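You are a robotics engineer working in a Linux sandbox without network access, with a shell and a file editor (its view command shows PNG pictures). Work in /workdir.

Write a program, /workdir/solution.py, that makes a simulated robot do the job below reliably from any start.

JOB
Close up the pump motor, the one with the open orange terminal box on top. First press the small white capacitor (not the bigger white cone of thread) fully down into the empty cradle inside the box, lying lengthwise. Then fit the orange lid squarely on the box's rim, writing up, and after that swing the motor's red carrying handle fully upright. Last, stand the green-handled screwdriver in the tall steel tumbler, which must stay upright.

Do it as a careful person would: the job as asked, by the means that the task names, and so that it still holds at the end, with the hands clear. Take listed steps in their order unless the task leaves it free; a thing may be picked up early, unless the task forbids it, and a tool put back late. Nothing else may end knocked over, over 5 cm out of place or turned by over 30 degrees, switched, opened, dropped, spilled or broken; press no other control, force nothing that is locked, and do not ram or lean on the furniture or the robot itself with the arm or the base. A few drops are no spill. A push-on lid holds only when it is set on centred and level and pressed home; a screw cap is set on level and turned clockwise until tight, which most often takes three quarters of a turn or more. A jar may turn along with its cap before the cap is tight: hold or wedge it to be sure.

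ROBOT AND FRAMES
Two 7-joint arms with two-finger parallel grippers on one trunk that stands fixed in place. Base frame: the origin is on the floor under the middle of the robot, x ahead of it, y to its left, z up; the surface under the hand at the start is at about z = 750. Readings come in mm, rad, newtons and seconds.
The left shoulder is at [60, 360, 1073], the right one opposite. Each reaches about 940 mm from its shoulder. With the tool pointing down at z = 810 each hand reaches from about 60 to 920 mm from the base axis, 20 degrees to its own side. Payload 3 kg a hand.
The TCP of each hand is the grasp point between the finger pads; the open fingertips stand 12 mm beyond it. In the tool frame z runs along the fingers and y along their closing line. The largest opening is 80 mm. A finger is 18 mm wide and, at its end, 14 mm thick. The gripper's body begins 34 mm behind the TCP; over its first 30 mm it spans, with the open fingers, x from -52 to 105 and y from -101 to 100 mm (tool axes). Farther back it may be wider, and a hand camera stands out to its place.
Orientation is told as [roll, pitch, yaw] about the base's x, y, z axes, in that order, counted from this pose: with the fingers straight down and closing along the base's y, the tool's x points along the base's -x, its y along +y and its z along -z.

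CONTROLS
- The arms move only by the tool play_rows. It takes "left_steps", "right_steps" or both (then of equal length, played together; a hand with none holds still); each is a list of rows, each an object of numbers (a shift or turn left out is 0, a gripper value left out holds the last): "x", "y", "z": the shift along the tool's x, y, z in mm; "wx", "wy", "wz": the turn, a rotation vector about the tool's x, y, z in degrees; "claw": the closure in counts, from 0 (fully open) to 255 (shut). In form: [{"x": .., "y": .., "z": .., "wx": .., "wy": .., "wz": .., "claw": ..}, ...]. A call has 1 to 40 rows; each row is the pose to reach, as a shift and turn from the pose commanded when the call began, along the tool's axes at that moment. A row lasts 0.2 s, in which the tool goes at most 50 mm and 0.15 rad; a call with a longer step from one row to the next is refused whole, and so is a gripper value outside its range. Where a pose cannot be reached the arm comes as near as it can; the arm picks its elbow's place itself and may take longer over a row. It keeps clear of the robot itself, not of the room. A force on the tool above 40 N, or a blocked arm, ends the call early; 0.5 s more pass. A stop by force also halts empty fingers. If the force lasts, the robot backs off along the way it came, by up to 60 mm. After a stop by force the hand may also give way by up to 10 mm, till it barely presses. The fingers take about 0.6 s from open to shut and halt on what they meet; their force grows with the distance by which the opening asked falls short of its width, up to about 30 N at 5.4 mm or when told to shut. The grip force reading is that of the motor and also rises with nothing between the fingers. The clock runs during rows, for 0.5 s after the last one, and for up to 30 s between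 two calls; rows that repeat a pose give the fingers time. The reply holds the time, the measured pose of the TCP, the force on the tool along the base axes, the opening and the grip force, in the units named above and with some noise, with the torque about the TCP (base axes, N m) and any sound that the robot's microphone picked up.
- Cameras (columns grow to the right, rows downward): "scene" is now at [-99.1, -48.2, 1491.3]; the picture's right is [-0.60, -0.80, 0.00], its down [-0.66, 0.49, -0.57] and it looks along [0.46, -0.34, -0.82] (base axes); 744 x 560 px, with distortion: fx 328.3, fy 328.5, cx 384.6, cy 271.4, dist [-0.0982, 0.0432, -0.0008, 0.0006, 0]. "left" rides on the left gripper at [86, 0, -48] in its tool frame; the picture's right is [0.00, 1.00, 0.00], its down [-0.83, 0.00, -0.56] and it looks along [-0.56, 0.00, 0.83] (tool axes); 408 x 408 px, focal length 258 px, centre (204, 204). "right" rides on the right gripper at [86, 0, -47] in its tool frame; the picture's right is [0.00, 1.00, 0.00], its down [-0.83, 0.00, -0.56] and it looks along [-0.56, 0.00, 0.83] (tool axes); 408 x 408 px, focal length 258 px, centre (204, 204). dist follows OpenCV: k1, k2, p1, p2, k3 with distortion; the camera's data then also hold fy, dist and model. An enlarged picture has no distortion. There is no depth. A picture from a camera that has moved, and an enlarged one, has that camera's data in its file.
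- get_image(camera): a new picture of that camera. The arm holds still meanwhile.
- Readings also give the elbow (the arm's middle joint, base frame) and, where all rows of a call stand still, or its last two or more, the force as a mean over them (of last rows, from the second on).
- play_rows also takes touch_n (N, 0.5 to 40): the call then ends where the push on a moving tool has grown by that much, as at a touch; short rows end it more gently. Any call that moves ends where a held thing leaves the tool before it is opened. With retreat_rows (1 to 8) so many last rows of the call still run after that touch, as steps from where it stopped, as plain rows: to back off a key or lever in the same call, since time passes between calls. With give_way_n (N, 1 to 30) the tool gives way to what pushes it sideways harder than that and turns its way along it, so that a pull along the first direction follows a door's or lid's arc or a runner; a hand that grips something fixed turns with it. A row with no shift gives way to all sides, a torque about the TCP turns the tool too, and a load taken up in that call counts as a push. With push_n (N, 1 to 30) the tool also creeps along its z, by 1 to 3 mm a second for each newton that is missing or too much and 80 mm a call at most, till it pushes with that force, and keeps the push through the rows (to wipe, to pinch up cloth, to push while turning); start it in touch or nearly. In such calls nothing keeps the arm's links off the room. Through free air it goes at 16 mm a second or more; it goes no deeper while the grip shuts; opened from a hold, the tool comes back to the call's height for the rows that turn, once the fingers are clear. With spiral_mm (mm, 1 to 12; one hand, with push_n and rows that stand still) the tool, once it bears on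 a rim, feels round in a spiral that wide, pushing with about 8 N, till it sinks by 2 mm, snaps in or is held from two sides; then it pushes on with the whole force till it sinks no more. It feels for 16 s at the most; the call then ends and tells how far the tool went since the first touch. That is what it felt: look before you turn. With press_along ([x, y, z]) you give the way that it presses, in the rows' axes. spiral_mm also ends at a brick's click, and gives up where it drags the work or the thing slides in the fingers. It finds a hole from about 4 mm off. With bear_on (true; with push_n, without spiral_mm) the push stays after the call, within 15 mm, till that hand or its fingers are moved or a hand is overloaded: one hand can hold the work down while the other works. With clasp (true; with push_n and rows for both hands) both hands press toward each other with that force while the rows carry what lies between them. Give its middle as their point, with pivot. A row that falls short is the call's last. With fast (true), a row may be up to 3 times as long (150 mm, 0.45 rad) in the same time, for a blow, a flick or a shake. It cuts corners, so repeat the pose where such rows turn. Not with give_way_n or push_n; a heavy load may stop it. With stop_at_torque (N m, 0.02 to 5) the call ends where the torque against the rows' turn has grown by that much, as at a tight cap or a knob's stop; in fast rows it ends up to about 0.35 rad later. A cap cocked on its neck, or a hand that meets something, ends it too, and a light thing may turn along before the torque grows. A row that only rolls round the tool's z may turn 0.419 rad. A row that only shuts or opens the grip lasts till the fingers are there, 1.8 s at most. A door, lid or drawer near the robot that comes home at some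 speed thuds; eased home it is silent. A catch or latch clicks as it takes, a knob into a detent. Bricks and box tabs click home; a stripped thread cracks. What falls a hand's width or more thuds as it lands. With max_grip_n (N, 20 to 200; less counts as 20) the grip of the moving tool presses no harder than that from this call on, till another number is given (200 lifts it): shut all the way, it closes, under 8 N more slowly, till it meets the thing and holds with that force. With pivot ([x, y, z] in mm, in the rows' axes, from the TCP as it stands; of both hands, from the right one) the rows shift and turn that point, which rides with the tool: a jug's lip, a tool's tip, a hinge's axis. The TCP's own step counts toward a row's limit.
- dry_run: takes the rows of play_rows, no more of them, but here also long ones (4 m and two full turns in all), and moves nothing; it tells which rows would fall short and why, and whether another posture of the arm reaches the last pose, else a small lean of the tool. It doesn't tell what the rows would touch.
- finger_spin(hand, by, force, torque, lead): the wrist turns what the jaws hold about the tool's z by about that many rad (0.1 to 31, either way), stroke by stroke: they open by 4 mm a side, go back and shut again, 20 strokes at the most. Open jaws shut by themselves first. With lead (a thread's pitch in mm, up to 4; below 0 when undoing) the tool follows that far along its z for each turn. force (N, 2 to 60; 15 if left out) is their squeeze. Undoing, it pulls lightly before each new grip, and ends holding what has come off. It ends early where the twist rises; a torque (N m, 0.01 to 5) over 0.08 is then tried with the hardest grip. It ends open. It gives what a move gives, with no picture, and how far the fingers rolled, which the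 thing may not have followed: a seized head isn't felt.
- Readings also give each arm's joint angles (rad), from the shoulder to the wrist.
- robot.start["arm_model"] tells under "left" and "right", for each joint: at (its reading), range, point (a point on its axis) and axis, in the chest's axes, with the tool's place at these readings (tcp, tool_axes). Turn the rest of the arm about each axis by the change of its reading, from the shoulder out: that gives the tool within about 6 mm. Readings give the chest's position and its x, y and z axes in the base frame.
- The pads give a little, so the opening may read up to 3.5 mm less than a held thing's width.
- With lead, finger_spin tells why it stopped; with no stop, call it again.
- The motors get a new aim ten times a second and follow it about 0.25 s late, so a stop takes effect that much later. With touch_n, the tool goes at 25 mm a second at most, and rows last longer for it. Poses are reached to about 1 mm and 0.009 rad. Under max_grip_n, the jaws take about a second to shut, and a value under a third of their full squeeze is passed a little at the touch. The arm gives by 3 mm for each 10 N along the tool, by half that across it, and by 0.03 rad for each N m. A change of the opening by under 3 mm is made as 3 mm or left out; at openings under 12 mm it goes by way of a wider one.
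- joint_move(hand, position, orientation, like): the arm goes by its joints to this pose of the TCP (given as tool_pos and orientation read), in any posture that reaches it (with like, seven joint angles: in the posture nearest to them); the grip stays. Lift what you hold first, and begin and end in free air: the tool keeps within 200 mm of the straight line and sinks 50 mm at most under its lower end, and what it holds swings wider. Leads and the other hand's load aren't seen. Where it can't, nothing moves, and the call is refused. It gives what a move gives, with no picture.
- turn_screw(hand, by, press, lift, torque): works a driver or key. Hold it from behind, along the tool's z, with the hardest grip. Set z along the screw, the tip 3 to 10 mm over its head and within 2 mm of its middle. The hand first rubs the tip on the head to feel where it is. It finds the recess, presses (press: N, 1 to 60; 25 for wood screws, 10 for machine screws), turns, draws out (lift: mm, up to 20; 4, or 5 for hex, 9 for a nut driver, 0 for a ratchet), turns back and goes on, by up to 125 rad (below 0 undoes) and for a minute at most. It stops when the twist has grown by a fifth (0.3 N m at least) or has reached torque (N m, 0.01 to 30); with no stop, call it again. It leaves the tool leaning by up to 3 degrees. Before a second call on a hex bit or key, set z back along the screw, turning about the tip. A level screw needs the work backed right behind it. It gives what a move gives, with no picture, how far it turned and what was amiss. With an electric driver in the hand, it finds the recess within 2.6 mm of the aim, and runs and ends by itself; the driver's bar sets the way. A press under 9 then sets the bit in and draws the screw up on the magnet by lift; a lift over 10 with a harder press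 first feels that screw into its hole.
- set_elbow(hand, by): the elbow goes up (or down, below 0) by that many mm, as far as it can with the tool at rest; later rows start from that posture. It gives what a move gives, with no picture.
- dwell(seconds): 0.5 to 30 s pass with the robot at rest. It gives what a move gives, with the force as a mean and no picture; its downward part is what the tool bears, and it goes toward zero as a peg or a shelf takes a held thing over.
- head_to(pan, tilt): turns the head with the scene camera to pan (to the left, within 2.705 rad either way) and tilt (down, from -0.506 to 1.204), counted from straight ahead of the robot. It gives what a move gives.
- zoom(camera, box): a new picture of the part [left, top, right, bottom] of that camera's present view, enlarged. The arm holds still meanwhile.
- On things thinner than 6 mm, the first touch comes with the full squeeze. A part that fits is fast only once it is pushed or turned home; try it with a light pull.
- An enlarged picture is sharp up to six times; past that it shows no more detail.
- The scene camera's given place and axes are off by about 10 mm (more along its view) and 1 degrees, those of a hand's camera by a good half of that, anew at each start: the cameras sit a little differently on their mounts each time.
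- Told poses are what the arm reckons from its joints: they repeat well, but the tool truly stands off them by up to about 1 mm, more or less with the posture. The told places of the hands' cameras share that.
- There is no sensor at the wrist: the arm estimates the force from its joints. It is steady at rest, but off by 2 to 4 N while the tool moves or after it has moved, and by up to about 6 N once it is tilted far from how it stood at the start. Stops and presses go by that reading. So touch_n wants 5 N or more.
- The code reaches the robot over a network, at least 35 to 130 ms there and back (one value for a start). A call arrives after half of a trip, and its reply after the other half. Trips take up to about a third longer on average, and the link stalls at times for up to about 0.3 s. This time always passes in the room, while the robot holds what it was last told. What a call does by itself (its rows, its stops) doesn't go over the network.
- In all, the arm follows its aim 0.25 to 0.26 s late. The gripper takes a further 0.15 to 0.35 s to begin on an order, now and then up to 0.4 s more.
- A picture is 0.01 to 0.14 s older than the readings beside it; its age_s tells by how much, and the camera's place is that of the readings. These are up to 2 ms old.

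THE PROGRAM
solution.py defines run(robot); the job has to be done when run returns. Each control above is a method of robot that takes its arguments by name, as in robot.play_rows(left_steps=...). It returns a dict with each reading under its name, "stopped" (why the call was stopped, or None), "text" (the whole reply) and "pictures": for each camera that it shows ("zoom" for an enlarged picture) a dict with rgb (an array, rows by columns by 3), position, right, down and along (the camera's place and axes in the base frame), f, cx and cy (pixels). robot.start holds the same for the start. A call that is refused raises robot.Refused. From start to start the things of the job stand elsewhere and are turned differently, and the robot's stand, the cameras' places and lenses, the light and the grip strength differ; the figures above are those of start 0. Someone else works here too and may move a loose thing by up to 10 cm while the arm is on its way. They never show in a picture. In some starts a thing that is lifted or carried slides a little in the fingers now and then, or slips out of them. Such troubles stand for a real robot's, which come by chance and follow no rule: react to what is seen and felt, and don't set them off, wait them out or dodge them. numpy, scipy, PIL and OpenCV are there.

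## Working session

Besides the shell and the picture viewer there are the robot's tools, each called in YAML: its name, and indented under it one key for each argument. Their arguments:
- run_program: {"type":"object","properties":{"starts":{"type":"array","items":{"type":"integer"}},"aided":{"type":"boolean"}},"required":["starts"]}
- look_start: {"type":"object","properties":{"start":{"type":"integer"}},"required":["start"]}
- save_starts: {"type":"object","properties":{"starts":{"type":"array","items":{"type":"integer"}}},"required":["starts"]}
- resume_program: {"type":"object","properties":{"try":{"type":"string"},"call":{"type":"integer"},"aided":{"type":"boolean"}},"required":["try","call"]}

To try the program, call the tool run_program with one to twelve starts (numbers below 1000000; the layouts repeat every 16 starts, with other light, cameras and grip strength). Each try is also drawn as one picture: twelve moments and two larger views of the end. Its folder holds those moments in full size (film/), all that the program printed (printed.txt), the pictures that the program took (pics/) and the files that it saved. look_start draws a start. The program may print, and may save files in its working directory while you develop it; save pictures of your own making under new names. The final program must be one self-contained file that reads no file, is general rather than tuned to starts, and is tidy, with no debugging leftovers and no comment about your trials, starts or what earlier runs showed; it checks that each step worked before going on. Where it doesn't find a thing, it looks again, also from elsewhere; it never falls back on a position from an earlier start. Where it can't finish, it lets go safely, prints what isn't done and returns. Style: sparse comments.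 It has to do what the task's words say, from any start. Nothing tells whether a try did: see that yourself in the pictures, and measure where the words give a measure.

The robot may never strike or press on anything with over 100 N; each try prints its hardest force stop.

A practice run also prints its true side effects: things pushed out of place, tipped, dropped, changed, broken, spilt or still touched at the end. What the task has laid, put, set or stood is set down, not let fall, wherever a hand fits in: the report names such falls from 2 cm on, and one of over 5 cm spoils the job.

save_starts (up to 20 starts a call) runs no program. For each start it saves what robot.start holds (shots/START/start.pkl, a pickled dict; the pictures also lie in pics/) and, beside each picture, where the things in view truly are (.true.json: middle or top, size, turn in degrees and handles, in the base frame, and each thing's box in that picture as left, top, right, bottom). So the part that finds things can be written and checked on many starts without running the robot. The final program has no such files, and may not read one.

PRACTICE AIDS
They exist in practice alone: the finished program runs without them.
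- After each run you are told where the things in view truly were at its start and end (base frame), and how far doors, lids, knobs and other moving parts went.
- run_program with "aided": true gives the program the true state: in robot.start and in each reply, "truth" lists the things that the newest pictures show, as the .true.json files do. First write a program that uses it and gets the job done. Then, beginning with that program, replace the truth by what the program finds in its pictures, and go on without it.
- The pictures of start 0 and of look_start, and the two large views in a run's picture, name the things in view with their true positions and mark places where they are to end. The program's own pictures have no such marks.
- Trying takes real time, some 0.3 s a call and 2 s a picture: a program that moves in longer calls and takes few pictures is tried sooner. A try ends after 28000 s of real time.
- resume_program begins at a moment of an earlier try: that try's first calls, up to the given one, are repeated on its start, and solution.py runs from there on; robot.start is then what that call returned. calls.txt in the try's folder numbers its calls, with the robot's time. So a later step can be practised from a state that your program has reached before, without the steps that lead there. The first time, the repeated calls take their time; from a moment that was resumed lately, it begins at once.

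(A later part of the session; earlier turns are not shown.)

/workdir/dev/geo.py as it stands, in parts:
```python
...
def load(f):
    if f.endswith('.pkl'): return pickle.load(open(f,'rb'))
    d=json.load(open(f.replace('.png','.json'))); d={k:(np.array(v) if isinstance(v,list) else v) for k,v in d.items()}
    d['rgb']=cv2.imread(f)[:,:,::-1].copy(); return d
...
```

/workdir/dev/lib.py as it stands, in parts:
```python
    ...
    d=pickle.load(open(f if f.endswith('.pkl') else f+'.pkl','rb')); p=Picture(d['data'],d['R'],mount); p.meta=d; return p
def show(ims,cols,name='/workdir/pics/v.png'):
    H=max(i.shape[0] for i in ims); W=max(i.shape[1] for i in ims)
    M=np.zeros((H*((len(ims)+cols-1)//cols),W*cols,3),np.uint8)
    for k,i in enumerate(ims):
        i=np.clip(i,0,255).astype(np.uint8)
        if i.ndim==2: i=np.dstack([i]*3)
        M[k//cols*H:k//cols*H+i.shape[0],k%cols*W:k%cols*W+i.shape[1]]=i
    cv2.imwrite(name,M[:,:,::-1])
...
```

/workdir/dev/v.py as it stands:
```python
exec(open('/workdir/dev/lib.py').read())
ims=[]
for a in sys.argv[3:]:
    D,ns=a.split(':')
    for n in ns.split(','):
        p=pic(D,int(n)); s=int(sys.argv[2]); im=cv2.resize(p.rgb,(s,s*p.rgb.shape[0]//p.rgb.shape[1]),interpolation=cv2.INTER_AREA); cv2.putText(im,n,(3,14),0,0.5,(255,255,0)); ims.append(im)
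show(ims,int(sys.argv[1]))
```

View /workdir/runs/045_start279/film.png

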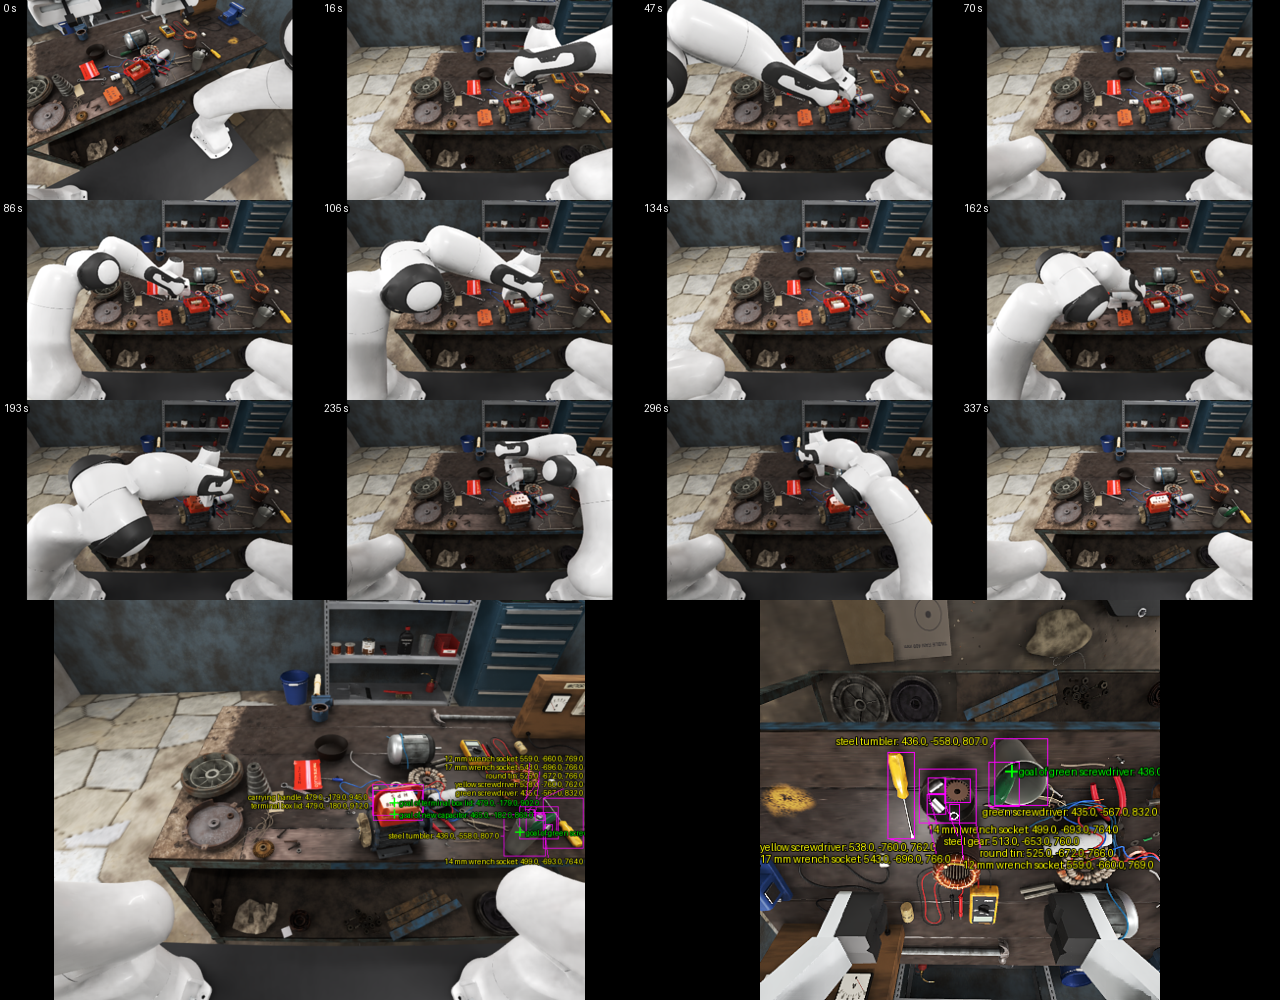

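```bash
cd /workdir; ls runs/045_start279 runs/045_start279/film; cat dev/tr.sh; wc -l runs/045_start279/trace.txt; sed -n 1,400p src/p8_job.py
```

```text
runs/045_start279:
calls.txt
film
film.png
joints.txt
p004_scene_views.pkl
p005_scene_views.pkl
p006_scene_views.pkl
p007_scene_views.pkl
p009_survey.pkl
p011_box_views.pkl
p013_box_views.pkl
p015_box_views.pkl
p019_box_views.pkl
p021_box_views.pkl
p023_box_views.pkl
p025_scene_views.pkl
p026_scene_views.pkl
p027_scene_views.pkl
p029_find.pkl
p030_find.pkl
p032_find.pkl
p034_find.pkl
p038_recheck.pkl
p046_sight_holes.pkl
p048_capacitor_slide.pkl
p054_capacitor_in_box.pkl
p067_capacitor_in_box.pkl
p069_scene_views.pkl
p070_scene_views.pkl
p071_scene_views.pkl
p073_find.pkl
p074_find.pkl
p076_find.pkl
p078_find.pkl
p082_recheck.pkl
p090_sight_holes.pkl
p096_sight_holes.pkl
p106_sight_holes.pkl
p110_scene_views.pkl
p111_scene_views.pkl
p112_scene_views.pkl
p114_find.pkl
p115_find.pkl
p117_find.pkl
p119_find.pkl
p121_sight_handle.pkl
p123_sight_handle.pkl
p135_sight_handle.pkl
p137_sight_handle.pkl
p139_scene_views.pkl
p140_scene_views.pkl
p141_scene_views.pkl
p143_find.pkl
p144_find.pkl
p146_find.pkl
p148_find.pkl
p150_find.pkl
p151_find.pkl
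p153_find.pkl
p155_find.pkl
p157_recheck.pkl
p164_sight_tumbler.pkl
p167_watch.pkl
p175_driver_stands.pkl
p177_driver_stands.pkl
pics
printed.txt
solution.py
trace.txt

runs/045_start279/film:
00_0s.png
01_16s.png
02_47s.png
03_70s.png
04_86s.png
05_106s.png
06_134s.png
07_162s.png
08_193s.png
09_235s.png
10_296s.png
11_337s.png
#!/bin/sh
# tr.sh run from to
awk -v a="$2" -v b="${3:-zzzz}" 'index($0,a){f=1} f&&index($0,b){exit} f' /workdir/runs/$1*/trace.txt | grep -v -E "^[0-9]+ [0-9]+s [lr] [0-9]+  .* o [0-9.]+ $" | sed -E 's/stopped in row ([0-9]+) \((left|right) hand\): (the force on the tool cha[a-z]* ?)?/STOP\1 /; s/\.0([],])/\1/g; s/, /,/g' | cut -c1-190
170 runs/045_start279/trace.txt


# ---------------------------------------------------------------- the job

CRADLE_V, CAPACITOR_SEATED = -14.3, -16.0
RETRY_COST = 60


class Job(Station):
    def __init__(self, robot):
        super().__init__(robot)
        self.last_seen, self.blocked, self.doubted = {}, [], []
        self.overhead, self.driver_hold = None, None

    def locate(self, kind):
        thing, clutter, self.overhead = self.find(kind, self.last_seen.get(kind.name))
        self.last_seen[kind.name] = thing.centre
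        return thing, np.vstack([clutter, self.motor.cloud()])

    def choose(self, options, cloud, least=3):
        """Poses where the hand has met something unseen come last."""
        def retried(option):
            p, R = option['legs'][0][1]
            return any(norm(p - q) < 7 and norm(np.cross(R[:, 1], Q[:, 1])) < 0.3 for q, Q in self.blocked)

        options = [dict(option, cost=option['cost'] + RETRY_COST * retried(option)) for option in options]
        return choose(options, cloud, least)

    def approach(self, option):
        arm = self.use(option['arm'])
        arm.travel(*option['legs'][0][0], width=option['width'])
        return arm

    def recheck(self, arm, kind, thing):
        """The small correction from a last look; none where two searches in a row agree against that look."""
        picture = self.snap(arm)
        seen, share = fit_lying(picture, kind.paint(picture.rgb), kind.body, thing)
        print(f'recheck {share:.2f} {(seen.centre - thing.centre).round(1)} {seen.yaw - thing.yaw:.1f}')  # dbg
        if share >= kind.share and norm(seen.centre - thing.centre) < 6 and abs(seen.yaw - thing.yaw) < 5:
            return seen.centre - thing.centre
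        if any(norm(thing.centre - centre) < 3 for centre in self.doubted):
            return np.zeros(3)
        self.doubted.append(thing.centre)
        raise Failed(f'the {kind.name} is not where it was seen')

    def descend(self, arm, via, p, short=1.5):
        """True if the hand has touched something, at most that much short of p."""
        touched = arm.feel(via, touch=10, step=5) or arm.feel(p, step=5)
        if touched and norm(arm.pose[0] - p) > short:
            self.blocked.append((p, arm.aim[1]))
            raise Failed('something is in the way of the hand')
        return touched

    def grip(self, arm, low, high, carried=None):
        arm.set_width(0)
        if not low < arm.opening < high:
            raise Failed(f'the grip closed to {arm.opening:.0f} mm')
        arm.load = arm.opening
        if carried is not None:
            arm.carried, arm.taken_at = carried, arm.aim

    def touch(self, arm, p):
        """Set the fingertips lightly on a top that they should meet with the TCP at p; gives how much higher it is."""
        arm.move(p + 24 * UP, step=15)
        if not arm.feel(p - 5 * UP):
            raise Failed('the fingers met nothing')
        self.press(arm, 8, 3)
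        return arm.pose[0][2] - p[2]

    def press(self, arm, force, rows=7):
        arm.play([arm.aim] * rows, push_n=force)

    def capacitor_slide(self, arm, origin, axes):
        """How far it has slid between the pads, in the base frame."""
        picture, (p, R) = self.snap(arm), arm.pose

        def place(by):
            return p + R @ slid(origin, by), R @ turn(EY, by[2]) @ axes

        by, share = fit_outline(picture, paleness(picture.rgb), CAPACITOR_BODY, place, np.zeros(3),
                                (10, 6, 3.5, 2), (0.1, 10, 0.1, 1))
        print(f'in hand {by.round(1)} share {share:.2f}')  # dbg
        return R @ (slid(origin, by) - origin) * (share > 0.3)

    def drag(self, arm, by, degrees=0.0, force=8):
        p, R = arm.aim
        arm.play([(p, R), (p + by, turn(UP, degrees) @ R)], step=2, angle=0.05, push_n=force)

    def attempt(self, step, tries):
        troubles = Failed, self.robot.Refused, ValueError, cv2.error
        for _ in range(tries):
            try:
                step()
                return True
            except troubles as trouble:
                print(f'{step.__name__}: {trouble}')
            try:
                self.withdraw()
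            except troubles as trouble:
                print(f'withdrawing: {trouble}')
        return False

    def withdraw(self):
        """Put back what the hand holds, let go and get clear."""
        arm = self.active
        if arm is None:
            return
        if arm.taken_at:
            p, R = arm.taken_at
            with contextlib.suppress(Dropped):
                arm.travel(p + 110 * UP + 20 * heading(bearing(arm.shoulder - p)), R)
                if not arm.feel(p + 50 * UP, touch=10, step=5):
                    arm.feel(p - 2 * UP, touch=10, step=5)
        if arm.opening < 74:
            arm.set_width(arm.opening + (10 if arm.opening < 60 else 5))
        p, R = arm.aim
        if p[2] < CRUISE - 20:
            arm.feel(p - 45 * R[:, 2], touch=15, step=5)
        if not arm.plan([[arm.aim]]):
            self.park(arm)

    def finish(self):
        for arm in self.arms:
            if arm.load:
                self.use(arm)
                self.withdraw()
        self.use(None)

    # ------------------------------------------------------------ capacitor

    def fit_capacitor(self):
        arm = self.active
        capacitor = self.capacitor_in_box(arm) if CAPACITOR.name in self.last_seen else None
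        if capacitor is None:
            arm, side, pitch = self.take_capacitor()
            self.lay_capacitor(arm, side, pitch)
        self.seat_capacitor(arm)

    def capacitor_in_box(self, arm):
        centre = self.motor.at(0, CRADLE_V, CAPACITOR_SEATED)
        arm = self.go_over(centre, 215, arm)
        return see_capacitor(self.snap(arm, centre, 80), centre, 45, centre[2])

    def take_capacitor(self):
        thing, cloud = self.locate(CAPACITOR)
        middle = thing.centre + CAPACITOR_BLADES / 2 * heading(thing.yaw)
        option = self.choose(capacitor_grips(self.arms, self.motor, middle, thing.yaw), cloud)
        if option is None:
            raise Failed('no room to grip the capacitor')
        arm = self.approach(option)
        p, R = option['legs'][0][1]
        p = p + self.recheck(arm, CAPACITOR, thing)
        self.descend(arm, p + 35 * UP, p)
        self.grip(arm, 56, 68, lattice([-16, 16], [0], [21]))
        arm.shift(40 * UP, step=8)
        return arm, option['side'], option['pitch']

    def lay_capacitor(self, arm, side, pitch):
        motor = self.motor
        arm.travel(motor.at(0, 0, CRUISE - RIM + 40), tool(motor.yaw + side, pitch))
        self.sight_box(arm)
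        R, p = tool(motor.yaw + side, pitch), motor.at(-0.5, CRADLE_V, 0.5)
        arm.travel(p + 40 * UP, R)
        off = self.capacitor_slide(arm, R.T @ (-5 * UP - CAPACITOR_BLADES / 2 * motor.u), R.T @ motor.axes) @ motor.v
        if abs(off) > 4:
            p = p - np.clip(off, -8, 2.5) * motor.v
        self.descend(arm, p + 22 * UP, p, short=3)
        arm.set_width(arm.opening + 4)
        arm.feel(p + 30 * UP, touch=12, step=5)

    def seat_capacitor(self, arm):
        motor = self.motor
        cradle, wall = motor.at(0, CRADLE_V, CAPACITOR_SEATED), motor.at(0, -42, 12)
        crosswise, level, pressed = [motor.yaw + 90, motor.yaw - 90], None, False
        for n in range(5):
            thing = self.capacitor_in_box(arm)
            if thing is None:
                raise Failed('the capacitor is not in the box')
            u, v, _ = (thing.centre - cradle) @ motor.axes
            askew = wrap(thing.yaw - motor.yaw, 180)
            print(f'capacitor u {u:.1f} v {v:.1f} askew {askew:.1f}')  # dbg
            if pressed and abs(v) < 3 and abs(askew) < 6:
                return
            if level is None:
                self.level_hand(arm, wall, crosswise, 22)
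                level = self.touch(arm, wall)
                print(f'height wall {level:.1f}')  # dbg
                arm.shift(35 * UP, step=15)
            top = thing.centre + (CAPACITOR_RADIUS + 12 + level) * UP
            self.level_hand(arm, top, crosswise, 22)
            if self.touch(arm, top) > 1.2 or abs(v) > 3 or abs(askew) > 3:
                # Blades that lie on the contacts come free when it is eased away from them.
                self.drag(arm, -(u + 4.5 + 1.3 * n) * motor.u - v * motor.v, -askew)
            self.press(arm, 28)
            print(f'height {arm.pose[0][2] - top[2]:.1f}')  # dbg
            pressed = arm.pose[0][2] - top[2] < 1.2
            arm.shift(45 * UP, step=15)
        raise Failed('the capacitor is not down in its cradle')

    def level_hand(self, arm, p, yaws, width):
        """Bring the hand over p with its fingers straight down."""
        for yaw in sorted(yaws, key=lambda yaw: abs(wrap(yaw - arm.yaw))):
            if arm.plan([[(p + 50 * UP, tool(yaw)), (p, tool(yaw))]]):
                arm.travel(p + 50 * UP, tool(yaw), width=width)
                return
        raise Failed('out of reach')

    # ------------------------------------------------------------ lid

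    def fit_lid(self):
        if LID.name in self.last_seen:
            self.motor.lid_on = self.capacitor_in_box(self.active) is None
        if not self.motor.lid_on:
            self.lay_lid(*self.take_lid())
        self.seat_lid(self.active)

    def take_lid(self):
        """Gives the arm and the tool axes for laying it on."""
        for _ in range(4):
            thing, cloud = self.locate(LID)
            if thing.centre[2] > TABLE:
                return self.turn_lid_over(thing, cloud)
            option = self.choose(lid_grips(self.arms, self.motor, *thing), cloud, 8)
            if option:
                arm = self.approach(option)
                p = option['legs'][0][1][0] + self.recheck(arm, LID, thing)
                self.grip_tab(arm, p)
                arm.shift(40 * UP, step=5)
                return arm, option['legs'][1][1][1]
            self.twist_lid(thing, cloud)
        raise Failed('no room to grip the lid')

    def grip_tab(self, arm, p):
        outward, down = arm.aim[1][:, 0], arm.aim[1][:, 2]
        if self.descend(arm, p + 3 * outward - 30 * down, p + 3 * outward, short=12):
            p = p + down * ((arm.pose[0] - p) @ down - 2)
        arm.move(p, step=3)
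        self.grip(arm, 50, 59, lattice([-104, 8], [-43, 43], [21]))

    def turn_lid_over(self, thing, cloud):
        option = self.choose(lid_pinches(self.arms, self.motor, *thing), cloud)
        if option is None:
            raise Failed('no room to turn the lid over')
        giver = self.approach(option)
        (_, (p, _)), (shown, back) = option['legs']
        if self.descend(giver, p + 45 * UP, p, short=18):
            giver.shift(2 * UP)
        self.grip(giver, 2, 13, lattice([-60, 60], [-85, 85], [22]))
        giver.shift(40 * UP, step=8)
        giver.travel(*shown)
        taker, (p, R) = self.other(giver), option['meeting']
        taker.travel(p - 70 * R[:, 2], R, width=70)
        try:
            self.grip_tab(taker, p)
        except Failed:
            taker.set_width(72)
            taker.move(p - 70 * R[:, 2])
            self.use(giver)
            raise
        giver.set_width(28)
        giver.move(*back, step=10)
        way = self.motor.yaw + 180 * (abs(wrap(self.motor.yaw - bearing(self.motor.centre - taker.shoulder))) > 90)
        taker.taken_at = self.motor.at(0, 0, 20.5 - LID_LIP) - 51 * heading(way), tool(way)
        return self.use(taker), tool(way)

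    def twist_lid(self, thing, cloud):
        option = self.choose(lid_twists(self.arms, self.motor, *thing, cloud), cloud)
        if option is None:
            raise Failed('no room to grip the lid')
        arm = self.approach(option)
        _, (p, R), *rest = option['legs'][0]
        self.recheck(arm, LID, thing)
        if not self.descend(arm, p + 15 * UP, p - 4 * UP, short=9):
            raise Failed('the fingers missed the lid')
        sink = (arm.aim[0][2] - p[2]) * UP
        arm.play([arm.aim] * 2 + [(q + sink, Q) for q, Q in rest], step=3, angle=0.07, push_n=10)
        arm.shift(40 * UP, step=15)

    def lay_lid(self, arm, R):
        motor = self.motor
        arm.travel(motor.at(0, 0, CRUISE - RIM + 40), R)
        self.sight_box(arm)
        R = turn(UP, wrap(motor.yaw - swing_twist(R)[1], 180)) @ R
        p = motor.at(0, 0, 20.5 - LID_LIP) - 51 * heading(swing_twist(R)[1])
        arm.travel(p + 45 * UP, R)
        arm.feel(p - 1.5 * UP, step=5)
        arm.set_width(66)
        motor.lid_on = True
        arm.move(arm.aim[0] + 40 * UP - 4 * heading(swing_twist(R)[1]), step=10)

    def seat_lid(self, arm):
        motor = self.motor
        foot, pressed = motor.at(0, 0, -LID_LIP), False
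        for n in range(6):
            lid = self.sight_holes(arm, foot[2] + LID_FLANGE)
            if lid is None:
                raise Failed('the lid is not to be seen on the box')
            off, askew = (lid.centre - foot) * [1, 1, 0], wrap(lid.yaw - motor.yaw, 180)
            print(f'lid off {(off @ motor.axes).round(1)} askew {askew:.1f}')  # dbg
            if pressed and np.abs(off @ motor.axes).max() < 2 + n / 4 and abs(askew) < 2:
                return
            top = foot + off + (LID_TOP + 12) * UP
            self.level_hand(arm, top, motor.yaw + np.array([90, -90, 0, 180]), 40)
            self.touch(arm, top)
            # Rubbed to and fro, it drops in. A last pull leaves it off centre if its lip has not caught,
            # but may also take the motor along, so later rounds go without.
            p, R = arm.aim
            rubs = [(0, 0, 0), (3.5, 0, 2), (-3.5, 0, -2), (0, 0, 0), (0, 3.5, 0), (0, -3.5, 0), (0, 0, 0)]
            arm.play([(p - off + u * motor.u + v * motor.v, turn(UP, twist - askew) @ R)
                      for u, v, twist in rubs + [(5, 0, 0)] * (n < 2)], step=2, angle=0.03, push_n=8)
            pressed = arm.pose[0][2] - top[2] < 1.5 + n / 4
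            print(f'lid height {arm.pose[0][2] - top[2]:.1f}')  # dbg
            if pressed:
                arm.shift(2 * UP)
                self.press(arm, 22)
            arm.shift(40 * UP, step=15)
        raise Failed('the lid does not sit squarely')

    # ------------------------------------------------------------ handle

    def sight_handle(self):
        motor, arm = self.motor, self.free_arm()
        for distance, slant in ((270, 12), (300, 30)):
            pictures = []
            for v in (120, -30):
                along_bar = motor.yaw + (0 if abs(wrap(arm.yaw - motor.yaw)) < 90 else 180)
                self.go_over(motor.at(0, v), distance, arm, along_bar, slant)
                pictures.append(self.snap(arm, motor.at(0, 25), 120))
            angle = handle_angle(pictures, motor)
            print('handle angle', angle)  # dbg
            if angle is not None:
                motor.handle = max(angle, 0) if angle < HANDLE_FOLDED - 11 else HANDLE_FOLDED
                return
        raise Failed('the handle is not to be seen')

    def raise_handle(self):
        for _ in range(4):
            self.sight_handle()
            if self.motor.handle < 3.5:
                return
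            self.swing_handle()
        raise Failed('the handle does not stay upright')

    def handle_grip(self, arms, motor):
        cloud = motor.cloud(handle=False)
        return self.choose(handle_grips(arms, motor, cloud), cloud, 6)

    def swing_handle(self, goal=0):
        """To upright or ajar. From ajar on the jaws leave it play, so that it rolls between them without force."""
        motor = self.motor
        option = self.handle_grip([arm for arm in self.arms if not arm.load], motor)
        if option is None:
            raise Failed('no room to grip the handle')
        arm = self.approach(dict(option, width=handle_opening(motor)))
        p, R = handle_pose(motor, motor.handle, option)
        self.descend(arm, p - 22 * R[:, 2], p, short=4)
        self.grip(arm, 9, 24)
        for end, step, touch in [(HANDLE_AJAR, 6, 18)] + [(7, 6, 13), (-7, 1.4, 9)] * (goal == 0):
            if end < HANDLE_AJAR and arm.load:
                arm.set_width(HANDLE_PLAY)
            sweep = [handle_pose(motor, angle, option) for angle in np.arange(end, motor.handle, 4)[::-1]]
            motor.handle = min(motor.handle, end)
            if arm.play(sweep, step=step, touch_n=touch):
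                break
        arm.set_width(30)
        motor.handle = goal
        arm.shift(-50 * arm.aim[1][:, 2], step=12)

    # ------------------------------------------------------------ screwdriver

    def locate_driver(self):
        thing, cloud = self.locate(DRIVER)
        return thing, cloud, list(driver_grips(self.arms, *thing, wires_by(self.overhead, thing)))

    def choose_driver_grip(self, grips, cloud):
        """None where raking it nearer promises more."""
        option = self.choose(grips, cloud)
        return None if option and option['cost'] > RETRY_COST and best_slack(grips) < 20 else option

    def ready_driver(self):
        """Where the upright handle would bar the long reach to it, one hand takes it and the other does the handle."""
        motor = self.motor
        for _ in range(5):
            thing, cloud, grips = self.locate_driver()
            if self.choose_driver_grip(grips, np.vstack([cloud, motor.with_handle(0).cloud()])):
                return
            option = self.choose_driver_grip(grips, cloud)
            if option is None:
                self.rake_driver(thing, cloud, grips)
            elif self.handle_grip([self.other(option['arm'])], motor):
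                self.take_driver(thing, option)
                return
            elif motor.handle > HANDLE_AJAR:
                self.swing_handle(HANDLE_AJAR)
            else:
                return

    def driver_grip(self):
        for _ in range(4):
            thing, cloud, grips = self.locate_driver()
```

```bash
cd /workdir; ls runs/045_start279/pics | head -150 | tr '\n' ' '; echo; cat runs/045_start279/pics/$(ls runs/045_start279/pics | grep json | head -1); echo; cut -c1-170 runs/045_start279/trace.txt | head -80
```

```text
000_left.json 000_left.png 000_right.json 000_right.png 000_scene.json 000_scene.png 005_scene.json 005_scene.png 006_zoom.json 006_zoom.png 007_zoom.json 007_zoom.png 008_zoom.json 008_zoom.png 010_zoom.json 010_zoom.png 013_zoom.json 013_zoom.png 015_zoom.json 015_zoom.png 018_zoom.json 018_zoom.png 024_zoom.json 024_zoom.png 026_zoom.json 026_zoom.png 029_zoom.json 029_zoom.png 032_zoom.json 032_zoom.png 033_zoom.json 033_zoom.png 034_zoom.json 034_zoom.png 037_zoom.json 037_zoom.png 038_right.json 038_right.png 040_right.json 040_right.png 042_right.json 042_right.png 048_left.json 048_left.png 059_zoom.json 059_zoom.png 062_left.json 062_left.png 069_zoom.json 069_zoom.png 085_zoom.json 085_zoom.png 088_zoom.json 088_zoom.png 089_zoom.json 089_zoom.png 090_zoom.json 090_zoom.png 092_zoom.json 092_zoom.png 093_right.json 093_right.png 096_right.json 096_right.png 098_right.json 098_right.png 103_left.json 103_left.png 113_zoom.json 113_zoom.png 120_zoom.json 120_zoom.png 132_zoom.json 132_zoom.png 136_zoom.json 136_zoom.png 137_zoom.json 137_zoom.png 138_zoom.json 138_zoom.png 141_zoom.json 141_zoom.png 142_right.json 142_right.png 144_right.json 144_right.png 146_right.json 146_right.png 148_zoom.json 148_zoom.png 150_zoom.json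 150_zoom.png 164_zoom.json 164_zoom.png 166_zoom.json 166_zoom.png 169_zoom.json 169_zoom.png 170_zoom.json 170_zoom.png 171_zoom.json 171_zoom.png 173_zoom.json 173_zoom.png 174_right.json 174_right.png 176_right.json 176_right.png 178_right.json 178_right.png 180_zoom.json 180_zoom.png 181_right.json 181_right.png 183_right.json 183_right.png 185_right.json 185_right.png 188_right.json 188_right.png 196_zoom.json 196_zoom.png 199_zoom.json 199_zoom.png 208_zoom.json 208_zoom.png 210_zoom.json 210_zoom.png 
{"position": [398.6, 6.6, 1246.4], "right": [0.0001, 1.0, 0.0002], "down": [0.8259, -0.0002, 0.5638], "along": [0.5638, 0.0002, -0.8259], "f": 258.3, "cx": 204.0, "cy": 204.0, "age_s": 0.093}
> survey
1 4s l 18  [329.7, 640.3, 1136.7] F [0.3, -1.4, 0.1] o 80.0 
2 7s r 10  [330.0, -640.1, 1136.6] F [-1.5, 1.6, 0.2] o 80.0 
8 13s r 18  [535.7, -184.0, 1128.9] F [-1.3, 0.4, 1.6] o 80.0 
10 16s r 9  [474.6, -175.2, 1044.8] F [1.8, 0.5, 0.6] o 80.0 
12 20s r 18  [485.2, -200.8, 1116.4] F [-0.1, -1.1, 0.8] o 80.0 
14 24s r 18  [412.4, -190.5, 1027.9] F [2.5, 0.5, 3.0] o 80.0 
16 30s r 23  [352.3, -519.8, 1107.6] F [-1.3, 0.8, -0.2] o 80.0 
17 32s r 10  [329.6, -639.8, 1136.5] F [-0.2, -0.5, 0.1] o 80.0 
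18 38s l 27  [475.3, -173.6, 1044.3] F [1.1, -1.2, 0.6] o 80.0 
20 43s l 18  [496.9, -155.4, 1117.3] F [0.9, -1.0, 0.7] o 80.0 
22 48s l 18  [428.5, -130.8, 1028.5] F [1.4, -1.6, 0.5] o 80.0 
< survey ([479.0, -179.7, 902.0], np.float64(-78.9), [[4.2, 4.3, -1.6, 0.4, 0.0, 0.2], [-1.4, -1.8, 3.7, 0.4, -0.4, 0.1]]) cpu 1.1
> take_capacitor
> find capacitor
24 56s l 38  [330.2, 640.5, 1136.8] F [0.7, -2.2, 0.3] o 80.0 
28 63s r 23  [667.7, -63.5, 1046.0] F [-2.3, 0.8, 0.8] o 80.0 
31 64s r 2  [653.1, -106.2, 1046.1] F [1.1, -0.4, 3.0] o 80.0 
33 65s r 2  [625.7, -48.5, 1045.8] F [-0.2, 0.6, 1.8] o 80.0 
< find ([607.1, -55.5, 765.5], 87.5, 772) cpu 1.6
choose left cost 3.7 gap 20 links 72 slack 111 yaw 177 [ 0.  0. -1.] [607.3, -52.5, 770.5] cpu 0.1
35 70s r 18  [331.0, -640.4, 1137.4] F [1.6, -0.6, 2.1] o 80.0 
36 76s l 25  [551.4, 85.4, 1033.2] F [0.5, -0.6, 0.6] o 80.0 
37 79s l 12  [607.1, -52.7, 845.1] F [0.0, -1.5, 1.2] o 80.0 
# recheck 0.96 [-0.1 -1.7  0. ] 0.3
39 81s l 8 {'touch_n': 10} [607.3, -54.4, 805.3] F [1.0, -2.2, 0.2] o 80.0 
40 83s l 7 {'touch_n': 6} [607.1, -53.9, 770.6] F [-0.5, -1.1, 0.8] o 80.0 
41 85s l 1  [607.0, -53.9, 770.2] F [-0.6, -1.0, 0.8] o 63.5 
42 86s l 5  [606.7, -53.6, 810.5] F [0.9, -1.6, -0.5] o 63.5 
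> lay_capacitor
43 93s l 29  [509.2, -150.6, 1039.0] F [1.2, 0.2, -0.9] o 63.5 
44 95s l 9  [479.5, -179.9, 1046.9] F [1.3, -0.9, 0.4] o 63.5 
> sight_box
45 97s l 6  [543.4, -166.9, 1028.4] F [0.9, -0.6, 1.9] o 63.5 
< sight_box ([478.2, -180.6, 902.0], -78.9) cpu 0.1
47 99s l 8  [463.8, -183.1, 943.0] F [1.3, 0.7, 0.4] o 63.5 
# in hand [-0.5 -0.  -4.4] share 0.74
49 101s l 4 {'touch_n': 10} [463.9, -183.3, 924.5] F [0.3, -0.4, 1.0] o 63.5 
50 102s l 5 {'touch_n': 6} [463.9, -183.3, 902.7] F [0.3, -0.4, 1.5] o 63.5 
51 104s l 1  [463.9, -183.3, 902.7] F [0.3, -0.8, 1.5] o 67.5 
52 106s l 6 {'touch_n': 12} [464.7, -183.0, 932.3] F [0.4, -1.6, -1.0] o 67.5 
> seat_capacitor
53 108s l 8  [528.2, -171.0, 1026.8] F [1.2, -0.9, 0.9] o 67.5 
# capacitor u -2.2 v 1.9 askew -0.4
55 110s l 7  [436.9, -188.8, 964.0] F [1.0, -1.4, 0.9] o 22.5 
56 111s l 2  [437.1, -188.9, 938.3] F [1.1, -1.3, 0.1] o 22.5 
57 114s l 10 {'touch_n': 6} [437.4, -189.8, 914.5] F [1.5, -1.2, 0.8] o 22.5 stopped in row 10 (left hand): the force on the tool changed
58 115s l 3 {'push_n': 8} [437.8, -190.5, 914.5] F [1.2, -2.8, 9.2] o 22.2 
# height wall 0.5
59 117s l 3  [437.0, -188.8, 945.9] F [0.8, -1.4, 0.2] o 22.5 
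60 118s l 6  [465.7, -181.1, 962.3] F [0.1, -1.3, 0.6] o 22.5 
61 119s l 2  [466.2, -180.8, 937.1] F [0.7, -1.1, 0.6] o 22.5 
62 122s l 10 {'touch_n': 6} [466.0, -180.9, 913.8] F [0.4, -1.3, 1.0] o 22.5 stopped in row 10 (left hand): the force on the tool changed
63 123s l 3 {'push_n': 8} [466.0, -181.3, 913.8] F [0.5, 0.8, 9.1] o 22.5 
64 126s l 7 {'push_n': 28} [466.0, -181.4, 913.8] F [-3.5, 5.0, 28.3] o 22.5 
# height -0.2
65 127s l 3  [465.6, -180.8, 943.4] F [0.4, -2.2, 0.5] o 22.5 
66 129s l 7  [528.3, -170.7, 1026.9] F [1.9, -0.7, 2.1] o 22.5 
# capacitor u -2.4 v 1.9 askew -0.2
> take_lid
> find lid
68 134s l 22  [331.8, 640.2, 1137.2] F [1.0, -1.1, 0.3] o 22.5 
72 140s r 23  [540.2, -2.9, 1044.9] F [-1.1, -0.7, 2.9] o 80.0 
75 141s r 2  [534.5, -47.4, 1044.9] F [-1.6, 1.0, 1.0] o 80.0 
77 142s r 2  [495.7, 4.1, 1045.1] F [0.2, 1.0, 1.1] o 80.0 
< find ([483.7, 4.5, 750.0], 6.6, 907) cpu 0.9
choose left cost 13.3 gap 9 links 80 slack 181 yaw -173 [-0.17 -0.02 -0.98] [532.6, 10.2, 770.5] cpu 0.1
79 147s r 18  [329.7, -640.5, 1137.5] F [-0.3, 1.9, 1.0] o 80.0 
80 154s l 26  [499.0, 115.2, 1028.7] F [0.8, -0.9, 0.4] o 67.8 
81 156s l 11  [532.6, 10.6, 840.1] F [1.1, -0.3, -0.1] o 67.8 
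# recheck 0.65 [ 2.8 -1.7  0. ] 0.4
83 159s l 9 {'touch_n': 10} [543.7, 9.7, 800.0] F [0.5, -1.6, 1.5] o 67.8 
84 161s l 7 {'touch_n': 6} [538.6, 9.4, 770.4] F [0.9, -0.7, 1.8] o 67.8 
85 162s l 2  [535.4, 7.9, 770.6] F [1.8, -0.9, 0.9] o 67.8 
86 164s l 1  [535.6, 8.0, 770.5] F [1.8, -1.2, 0.9] o 55.0 
87 166s l 8  [535.2, 8.3, 811.3] F [0.9, -1.4, 1.7] o 55.0 
> lay_lid
88 171s l 23  [478.1, -180.8, 1046.3] F [0.6, -0.3, 0.9] o 55.0 
> sight_box
89 174s l 11  [447.1, -238.3, 1045.8] F [1.8, -2.1, -0.7] o 55.0 
```

```bash
cd /workdir; cat > dev/spot.py <<'E'
import sys, json, glob, numpy as np, cv2, os
run, p = sys.argv[1], np.array([float(x) for x in sys.argv[2].split(',')]); half=float(sys.argv[3])
tiles=[]
for j in sorted(glob.glob(f'/workdir/runs/{run}*/pics/*.json')):
    d=json.load(open(j)); im=cv2.imread(j[:-4]+'png')
    q=p-np.array(d['position']); z=q@d['along']
    if z<50: continue
    u=d['cx']+d['f']*(q@d['right'])/z; v=d['cy']+d['f']*(q@d['down'])/z
    if not(5<u<im.shape[1]-5 and 5<v<im.shape[0]-5): continue
    r=d['f']*half/z; s=100/r
    t=cv2.warpAffine(im,np.array([[s,0,100-s*u],[0,s,100-s*v]]),(200,200),flags=cv2.INTER_CUBIC)
    cv2.putText(t,os.path.basename(j)[:-5],(2,12),0,.45,(0,255,255),1); tiles.append(t)
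n=6
while len(tiles)%n: tiles.append(np.zeros((200,200,3),np.uint8))
cv2.imwrite('/workdir/pics/v.png',np.vstack([np.hstack(tiles[i:i+n]) for i in range(0,len(tiles),n)]))
E
python dev/spot.py 045_start279 416,-403,751 90; cut -c1-170 runs/045_start279/trace.txt | tail -45
```

```text
134 257s r 8  [599.8, -179.6, 1107.8] F [0.7, -1.8, -0.2] o 29.8 
136 260s r 8  [452.8, -208.3, 1107.0] F [1.5, -0.3, 1.5] o 29.8 
# handle angle 1.0
> stand_driver
> find tumbler
138 264s r 15  [330.6, -640.3, 1137.1] F [1.5, 0.0, -0.1] o 29.8 
142 267s r 9  [500.1, -566.4, 1046.3] F [0.7, -0.2, 3.0] o 29.8 
145 268s r 2  [457.9, -581.7, 1046.8] F [-0.4, -0.5, 3.1] o 29.8 
147 270s r 2  [484.5, -524.1, 1046.3] F [0.8, -0.4, 2.4] o 29.8 
< find ([441.1, -561.0, 864.0], 0.0, 389) cpu 1.2
> find screwdriver
149 274s r 18  [811.4, -248.6, 1046.6] F [0.5, 0.8, 0.0] o 29.8 
152 276s r 2  [784.6, -284.2, 1047.3] F [-2.2, -1.4, 0.7] o 29.8 
154 277s r 2  [775.9, -222.3, 1046.9] F [0.4, -1.0, 2.0] o 29.8 
< find ([800.3, -184.6, 760.5], 270.5, 3898) cpu 0.4
choose right cost 0.7 gap 17 links 22 slack 15 yaw -90 [ 0.   -0.31 -0.95] [800.2, -170.6, 767.9] cpu 0.2
> take_driver
156 281s r 13  [799.9, -170.3, 837.7] F [3.5, 0.4, 0.3] o 33.8 
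# recheck 0.95 [-0.7 -2.3  0. ] 0.0
158 283s r 9 {'touch_n': 10} [799.8, -173.4, 797.6] F [-0.5, 0.5, 1.7] o 33.8 
159 285s r 6 {'touch_n': 6} [799.7, -172.5, 767.7] F [-0.3, -0.6, 1.0] o 33.8 
160 286s r 1  [799.7, -172.5, 767.8] F [-0.3, -0.7, 1.2] o 23.0 
161 295s r 40 {'touch_n': 12} [764.5, -104.1, 895.7] F [1.0, 0.6, 2.6] o 23.0 
162 296s r 1 {'touch_n': 12} [763.6, -104.3, 900.4] F [0.7, -0.6, -1.3] o 23.0 
> sight_tumbler
163 301s r 24  [521.7, -625.9, 1090.7] F [1.5, 0.5, -1.4] o 23.0 
< sight_tumbler [442.3, -560.8, 864.0] cpu 0.1
> lower_driver
choose right cost 1.4 gap 29 links 106 slack 435 yaw -150 [ 0.82  0.48 -0.31] [435.9, -564.5, 969.1] cpu 0.0
165 305s r 17  [435.6, -564.8, 1048.9] F [1.0, 0.9, 0.8] o 23.0 
166 309s l 18  [329.8, 639.7, 1137.3] F [0.5, -1.6, 1.9] o 40.0 
# in hand [0. 0. 0.] 0.78 [-1.8 -0.   3.2] share 0.75
168 318s r 36 {'touch_n': 6} [442.9, -592.0, 899.3] F [1.3, 1.6, 2.5] o 23.0 stopped in row 36 (right hand): the force on the tool change
# stand True [ 0.28656081 -0.08699801 -3.73382952]
169 319s r 1  [442.9, -592.0, 899.3] F [0.8, 2.1, 1.2] o 26.0 
170 320s r 1  [442.8, -592.0, 899.3] F [0.9, 1.9, 1.1] o 34.0 
171 321s r 1  [442.9, -592.0, 899.4] F [1.0, 1.9, 1.2] o 44.0 
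172 322s r 1  [442.9, -592.0, 899.4] F [1.1, 1.9, 1.0] o 60.0 
173 324s r 5  [399.3, -621.7, 915.1] F [1.2, 1.3, 1.2] o 60.0 
174 328s r 15  [380.5, -582.5, 1069.7] F [1.1, -2.5, 0.7] o 60.0 
176 330s r 7  [458.1, -555.5, 1079.5] F [1.8, -0.1, 0.6] o 60.0 
# stand overlap 0.87
178 336s r 24  [340.5, -633.6, 1132.7] F [2.1, -1.0, 1.4] o 60.0 
179 337s r 4  [330.2, -640.2, 1136.8] F [1.4, 1.9, 2.8] o 60.0 
# calls 179 time 337
```

View /workdir/pics/v.png

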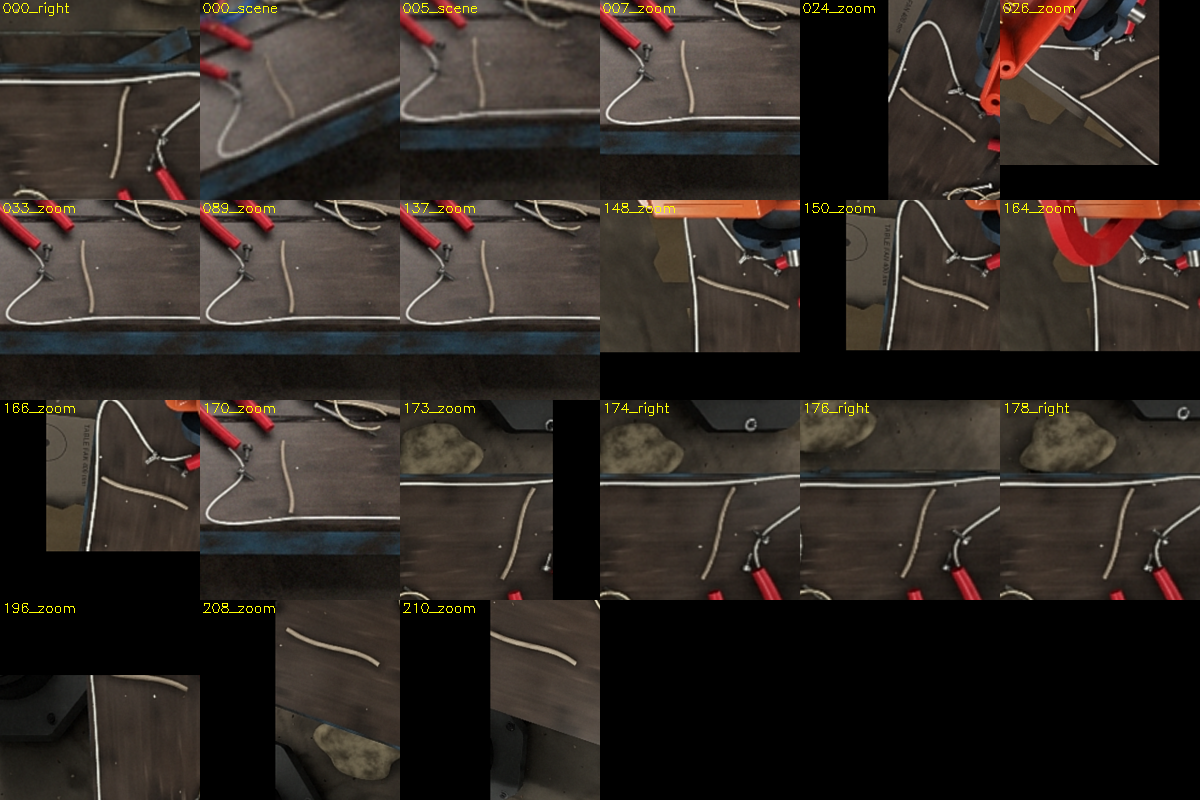

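```bash
cd /workdir; python dev/v.py 3 520 045_start279:0,170,173,196,199,208; sed -n 400,520p src/p8_job.py
```

```text
            thing, cloud, grips = self.locate_driver()
            option = self.choose_driver_grip(grips, cloud)
            if option:
                return thing, option
            self.rake_driver(thing, cloud, grips)
        raise Failed('the screwdriver is out of reach')

    def rake_driver(self, thing, cloud, grips):
        slack = best_slack(grips)
        if slack > 20:
            raise Failed('no room to grip the screwdriver')
        option = self.choose(driver_rakes(self.arms, *thing, np.clip(18 - slack, 12, 32)), cloud, 0)
        if option is None:
            raise Failed('the screwdriver is out of reach')
        arm = self.approach(option)
        p = option['legs'][0][1][0] + self.recheck(arm, DRIVER, thing)
        self.descend(arm, p + 18 * UP, p - 4 * option['on_top'] * UP, short=9 if option['on_top'] else 5)
        print('rake', slack, p, arm.pose[0], option['on_top'])  # dbg
        if option['on_top']:
            self.press(arm, 6, 3)
        p = arm.aim[0]
        for part in np.arange(1, 7) / 6:
            arm.move(p + part * option['pull'], step=3, width=option['width'] - part * option['closing'])
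        arm.set_width(arm.opening + 6)
        arm.shift(30 * UP, step=5)

    def take_driver(self, thing, option):
        arm = self.approach(option)
        shift = self.recheck(arm, DRIVER, thing)
        _, (p, R), *away = option['legs'][0]
        self.descend(arm, p + shift + 30 * UP, p + shift, short=3)
        origin, axes = R.T @ (thing.centre + shift - arm.aim[0]) * [1, 0, 1], R.T @ turn(UP, thing.yaw)
        self.driver_hold = origin, axes
        self.grip(arm, 16, 27, np.array([origin + DRIVER_TIP * axes[:, 0]]))
        if arm.play([(q + shift, Q) for q, Q in away], step=5, touch_n=12):
            raise Failed('the screwdriver is caught')
        arm.taken_at = p + shift + away[1][0] - away[0][0], R
        return arm

    def stand_driver(self):
        arm = next((arm for arm in self.arms if arm.load), None)
        if arm is None and self.driver_stands():
            return
        tumbler, cloud = self.locate(TUMBLER)
        arm = arm or self.take_driver(*self.driver_grip())
        for n in range(4):
            before, tumbler = tumbler, self.sight_tumbler(arm, tumbler)
            # A tip that sinks deep may be on the bench beside the tumbler; not so if a second look finds it in place.
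            depth = 12 if n and norm(tumbler.centre - before.centre) < 8 else 5
            if self.lower_driver(arm, tumbler, np.vstack([cloud, tumbler_cloud(tumbler.centre)]), depth):
                break
        else:
            raise Failed("the tip does not meet the tumbler's floor")
        if not self.driver_stands():
            raise Failed('the screwdriver is not standing in the tumbler')

    def driver_stands(self):
        if TUMBLER.name not in self.last_seen:
            return False
        centre, arm = self.last_seen[TUMBLER.name], self.free_arm()
        pictures = [self.snap(self.go_over(centre, 280, arm, slant=slant), centre, 130) for slant in (0, 22)]
        tumbler = see_tumbler(pictures[0], centre, 120, 0.65)
        return tumbler is not None and stands_in(pictures, tumbler)

    def sight_tumbler(self, arm, tumbler):
        """A last look, past the driver in the hand."""
        for beside in (80, -80, 0):
            self.go_over(tumbler.centre, 300, arm, beside=beside)
            seen = see_tumbler(self.snap(arm, tumbler.centre, 160), tumbler.centre, 150)
            if seen:
                self.last_seen[TUMBLER.name] = seen.centre
                return seen
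        raise Failed('the tumbler is not to be seen')

    def hover_driver(self, arm, tumbler, cloud):
        """Bring the tip over the tumbler, allowing for how the driver now lies in the hand. Gives the way down."""
        watcher = self.other(arm)
        for _ in range(4):
            origin, axes = self.driver_hold
            tip = arm.carried[0]
            stand = choose(standing_poses(arm, tip, axes[:, 0], tumbler.centre, watcher.berth), cloud)
            if stand is None:
                raise Failed('no room at the tumbler')
            self.use(arm).travel(*stand['legs'][0][0])
            by = see_held_driver(self.watch(watcher, arm.pose[0] - 30 * UP, 130), arm.pose, origin, axes)
            if by is not None:
                self.driver_hold = origin, axes = slid(origin, by), turn(EY, by[2]) @ axes
                arm.carried = np.array([origin + DRIVER_TIP * axes[:, 0]])
            if norm(arm.carried[0] - tip) < 14:
                return [(p + R @ (tip - arm.carried[0]), R) for p, R in stand['legs'][0]]
        raise Failed('the screwdriver keeps sliding in the fingers')

    def lower_driver(self, arm, tumbler, cloud, depth):
        over, entered, leaning, (floor, R), _ = self.hover_driver(arm, tumbler, cloud)
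        touched = arm.play([over, entered, leaning, (floor - 12 * UP, R)], step=5, touch_n=6)
        print('stand', touched, arm.pose[0] - floor)  # dbg
        if not touched or not -depth < arm.pose[0][2] - floor[2] < 12:
            arm.play([entered] * int(arm.aim[0][2] < entered[0][2]) + [over], step=10)
            return False
        # The lower finger has to pass over the rim as it opens.
        lacking = tumbler.centre[2] + 5 + fingertip_depth(R, 44) - arm.pose[0][2]
        if lacking > 0:
            arm.shift(lacking * UP, step=5)
        for width in (26, 34, 44, 60):
            arm.set_width(width)
        arm.shift(-55 * arm.aim[1][:, 2], step=12)
        return True


def run(robot):
    job = Job(robot)
    steps = [('finding the motor', job.survey, 2), ('the capacitor', job.fit_capacitor, 6), ('the lid', job.fit_lid, 6),
             (None, job.ready_driver, 4), ('the handle', job.raise_handle, 4), ('the screwdriver', job.stand_driver, 6)]
    for n, (name, step, tries) in enumerate(steps):
        if not job.attempt(step, tries) and name:
            print('Not done:', ', '.join(name for name, _, _ in steps[n:] if name))
            break
    job.attempt(job.finish, 2)Traceback (most recent call last):
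  File "/workdir/dev/v.py", line 6, in <module>
    p=pic(D,int(n)); s=int(sys.argv[2]); im=cv2.resize(p.rgb,(s,s*p.rgb.shape[0]//p.rgb.shape[1]),interpolation=cv2.INTER_AREA); cv2.putText(im,n,(3,14),0,0.5,(255,255,0)); ims.append(im)
  File "<string>", line 18, in pic
IndexError: list index out of range
```

View /workdir/pics/v.png

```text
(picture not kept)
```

```bash
cd /workdir; python - <<'E'
import cv2,numpy as np
D='runs/045_start279/pics/'
ims=[]
for n in ['000_right','173_zoom','196_zoom','199_zoom','208_zoom','210_zoom']:
    im=cv2.imread(D+n+'.png'); im=cv2.resize(im,(520,520),interpolation=cv2.INTER_CUBIC); cv2.putText(im,n,(3,14),0,.5,(0,255,255)); ims.append(im)
cv2.imwrite('pics/v.png',np.vstack([np.hstack(ims[:3]),np.hstack(ims[3:])]))
E
```

```text
(no output)
```

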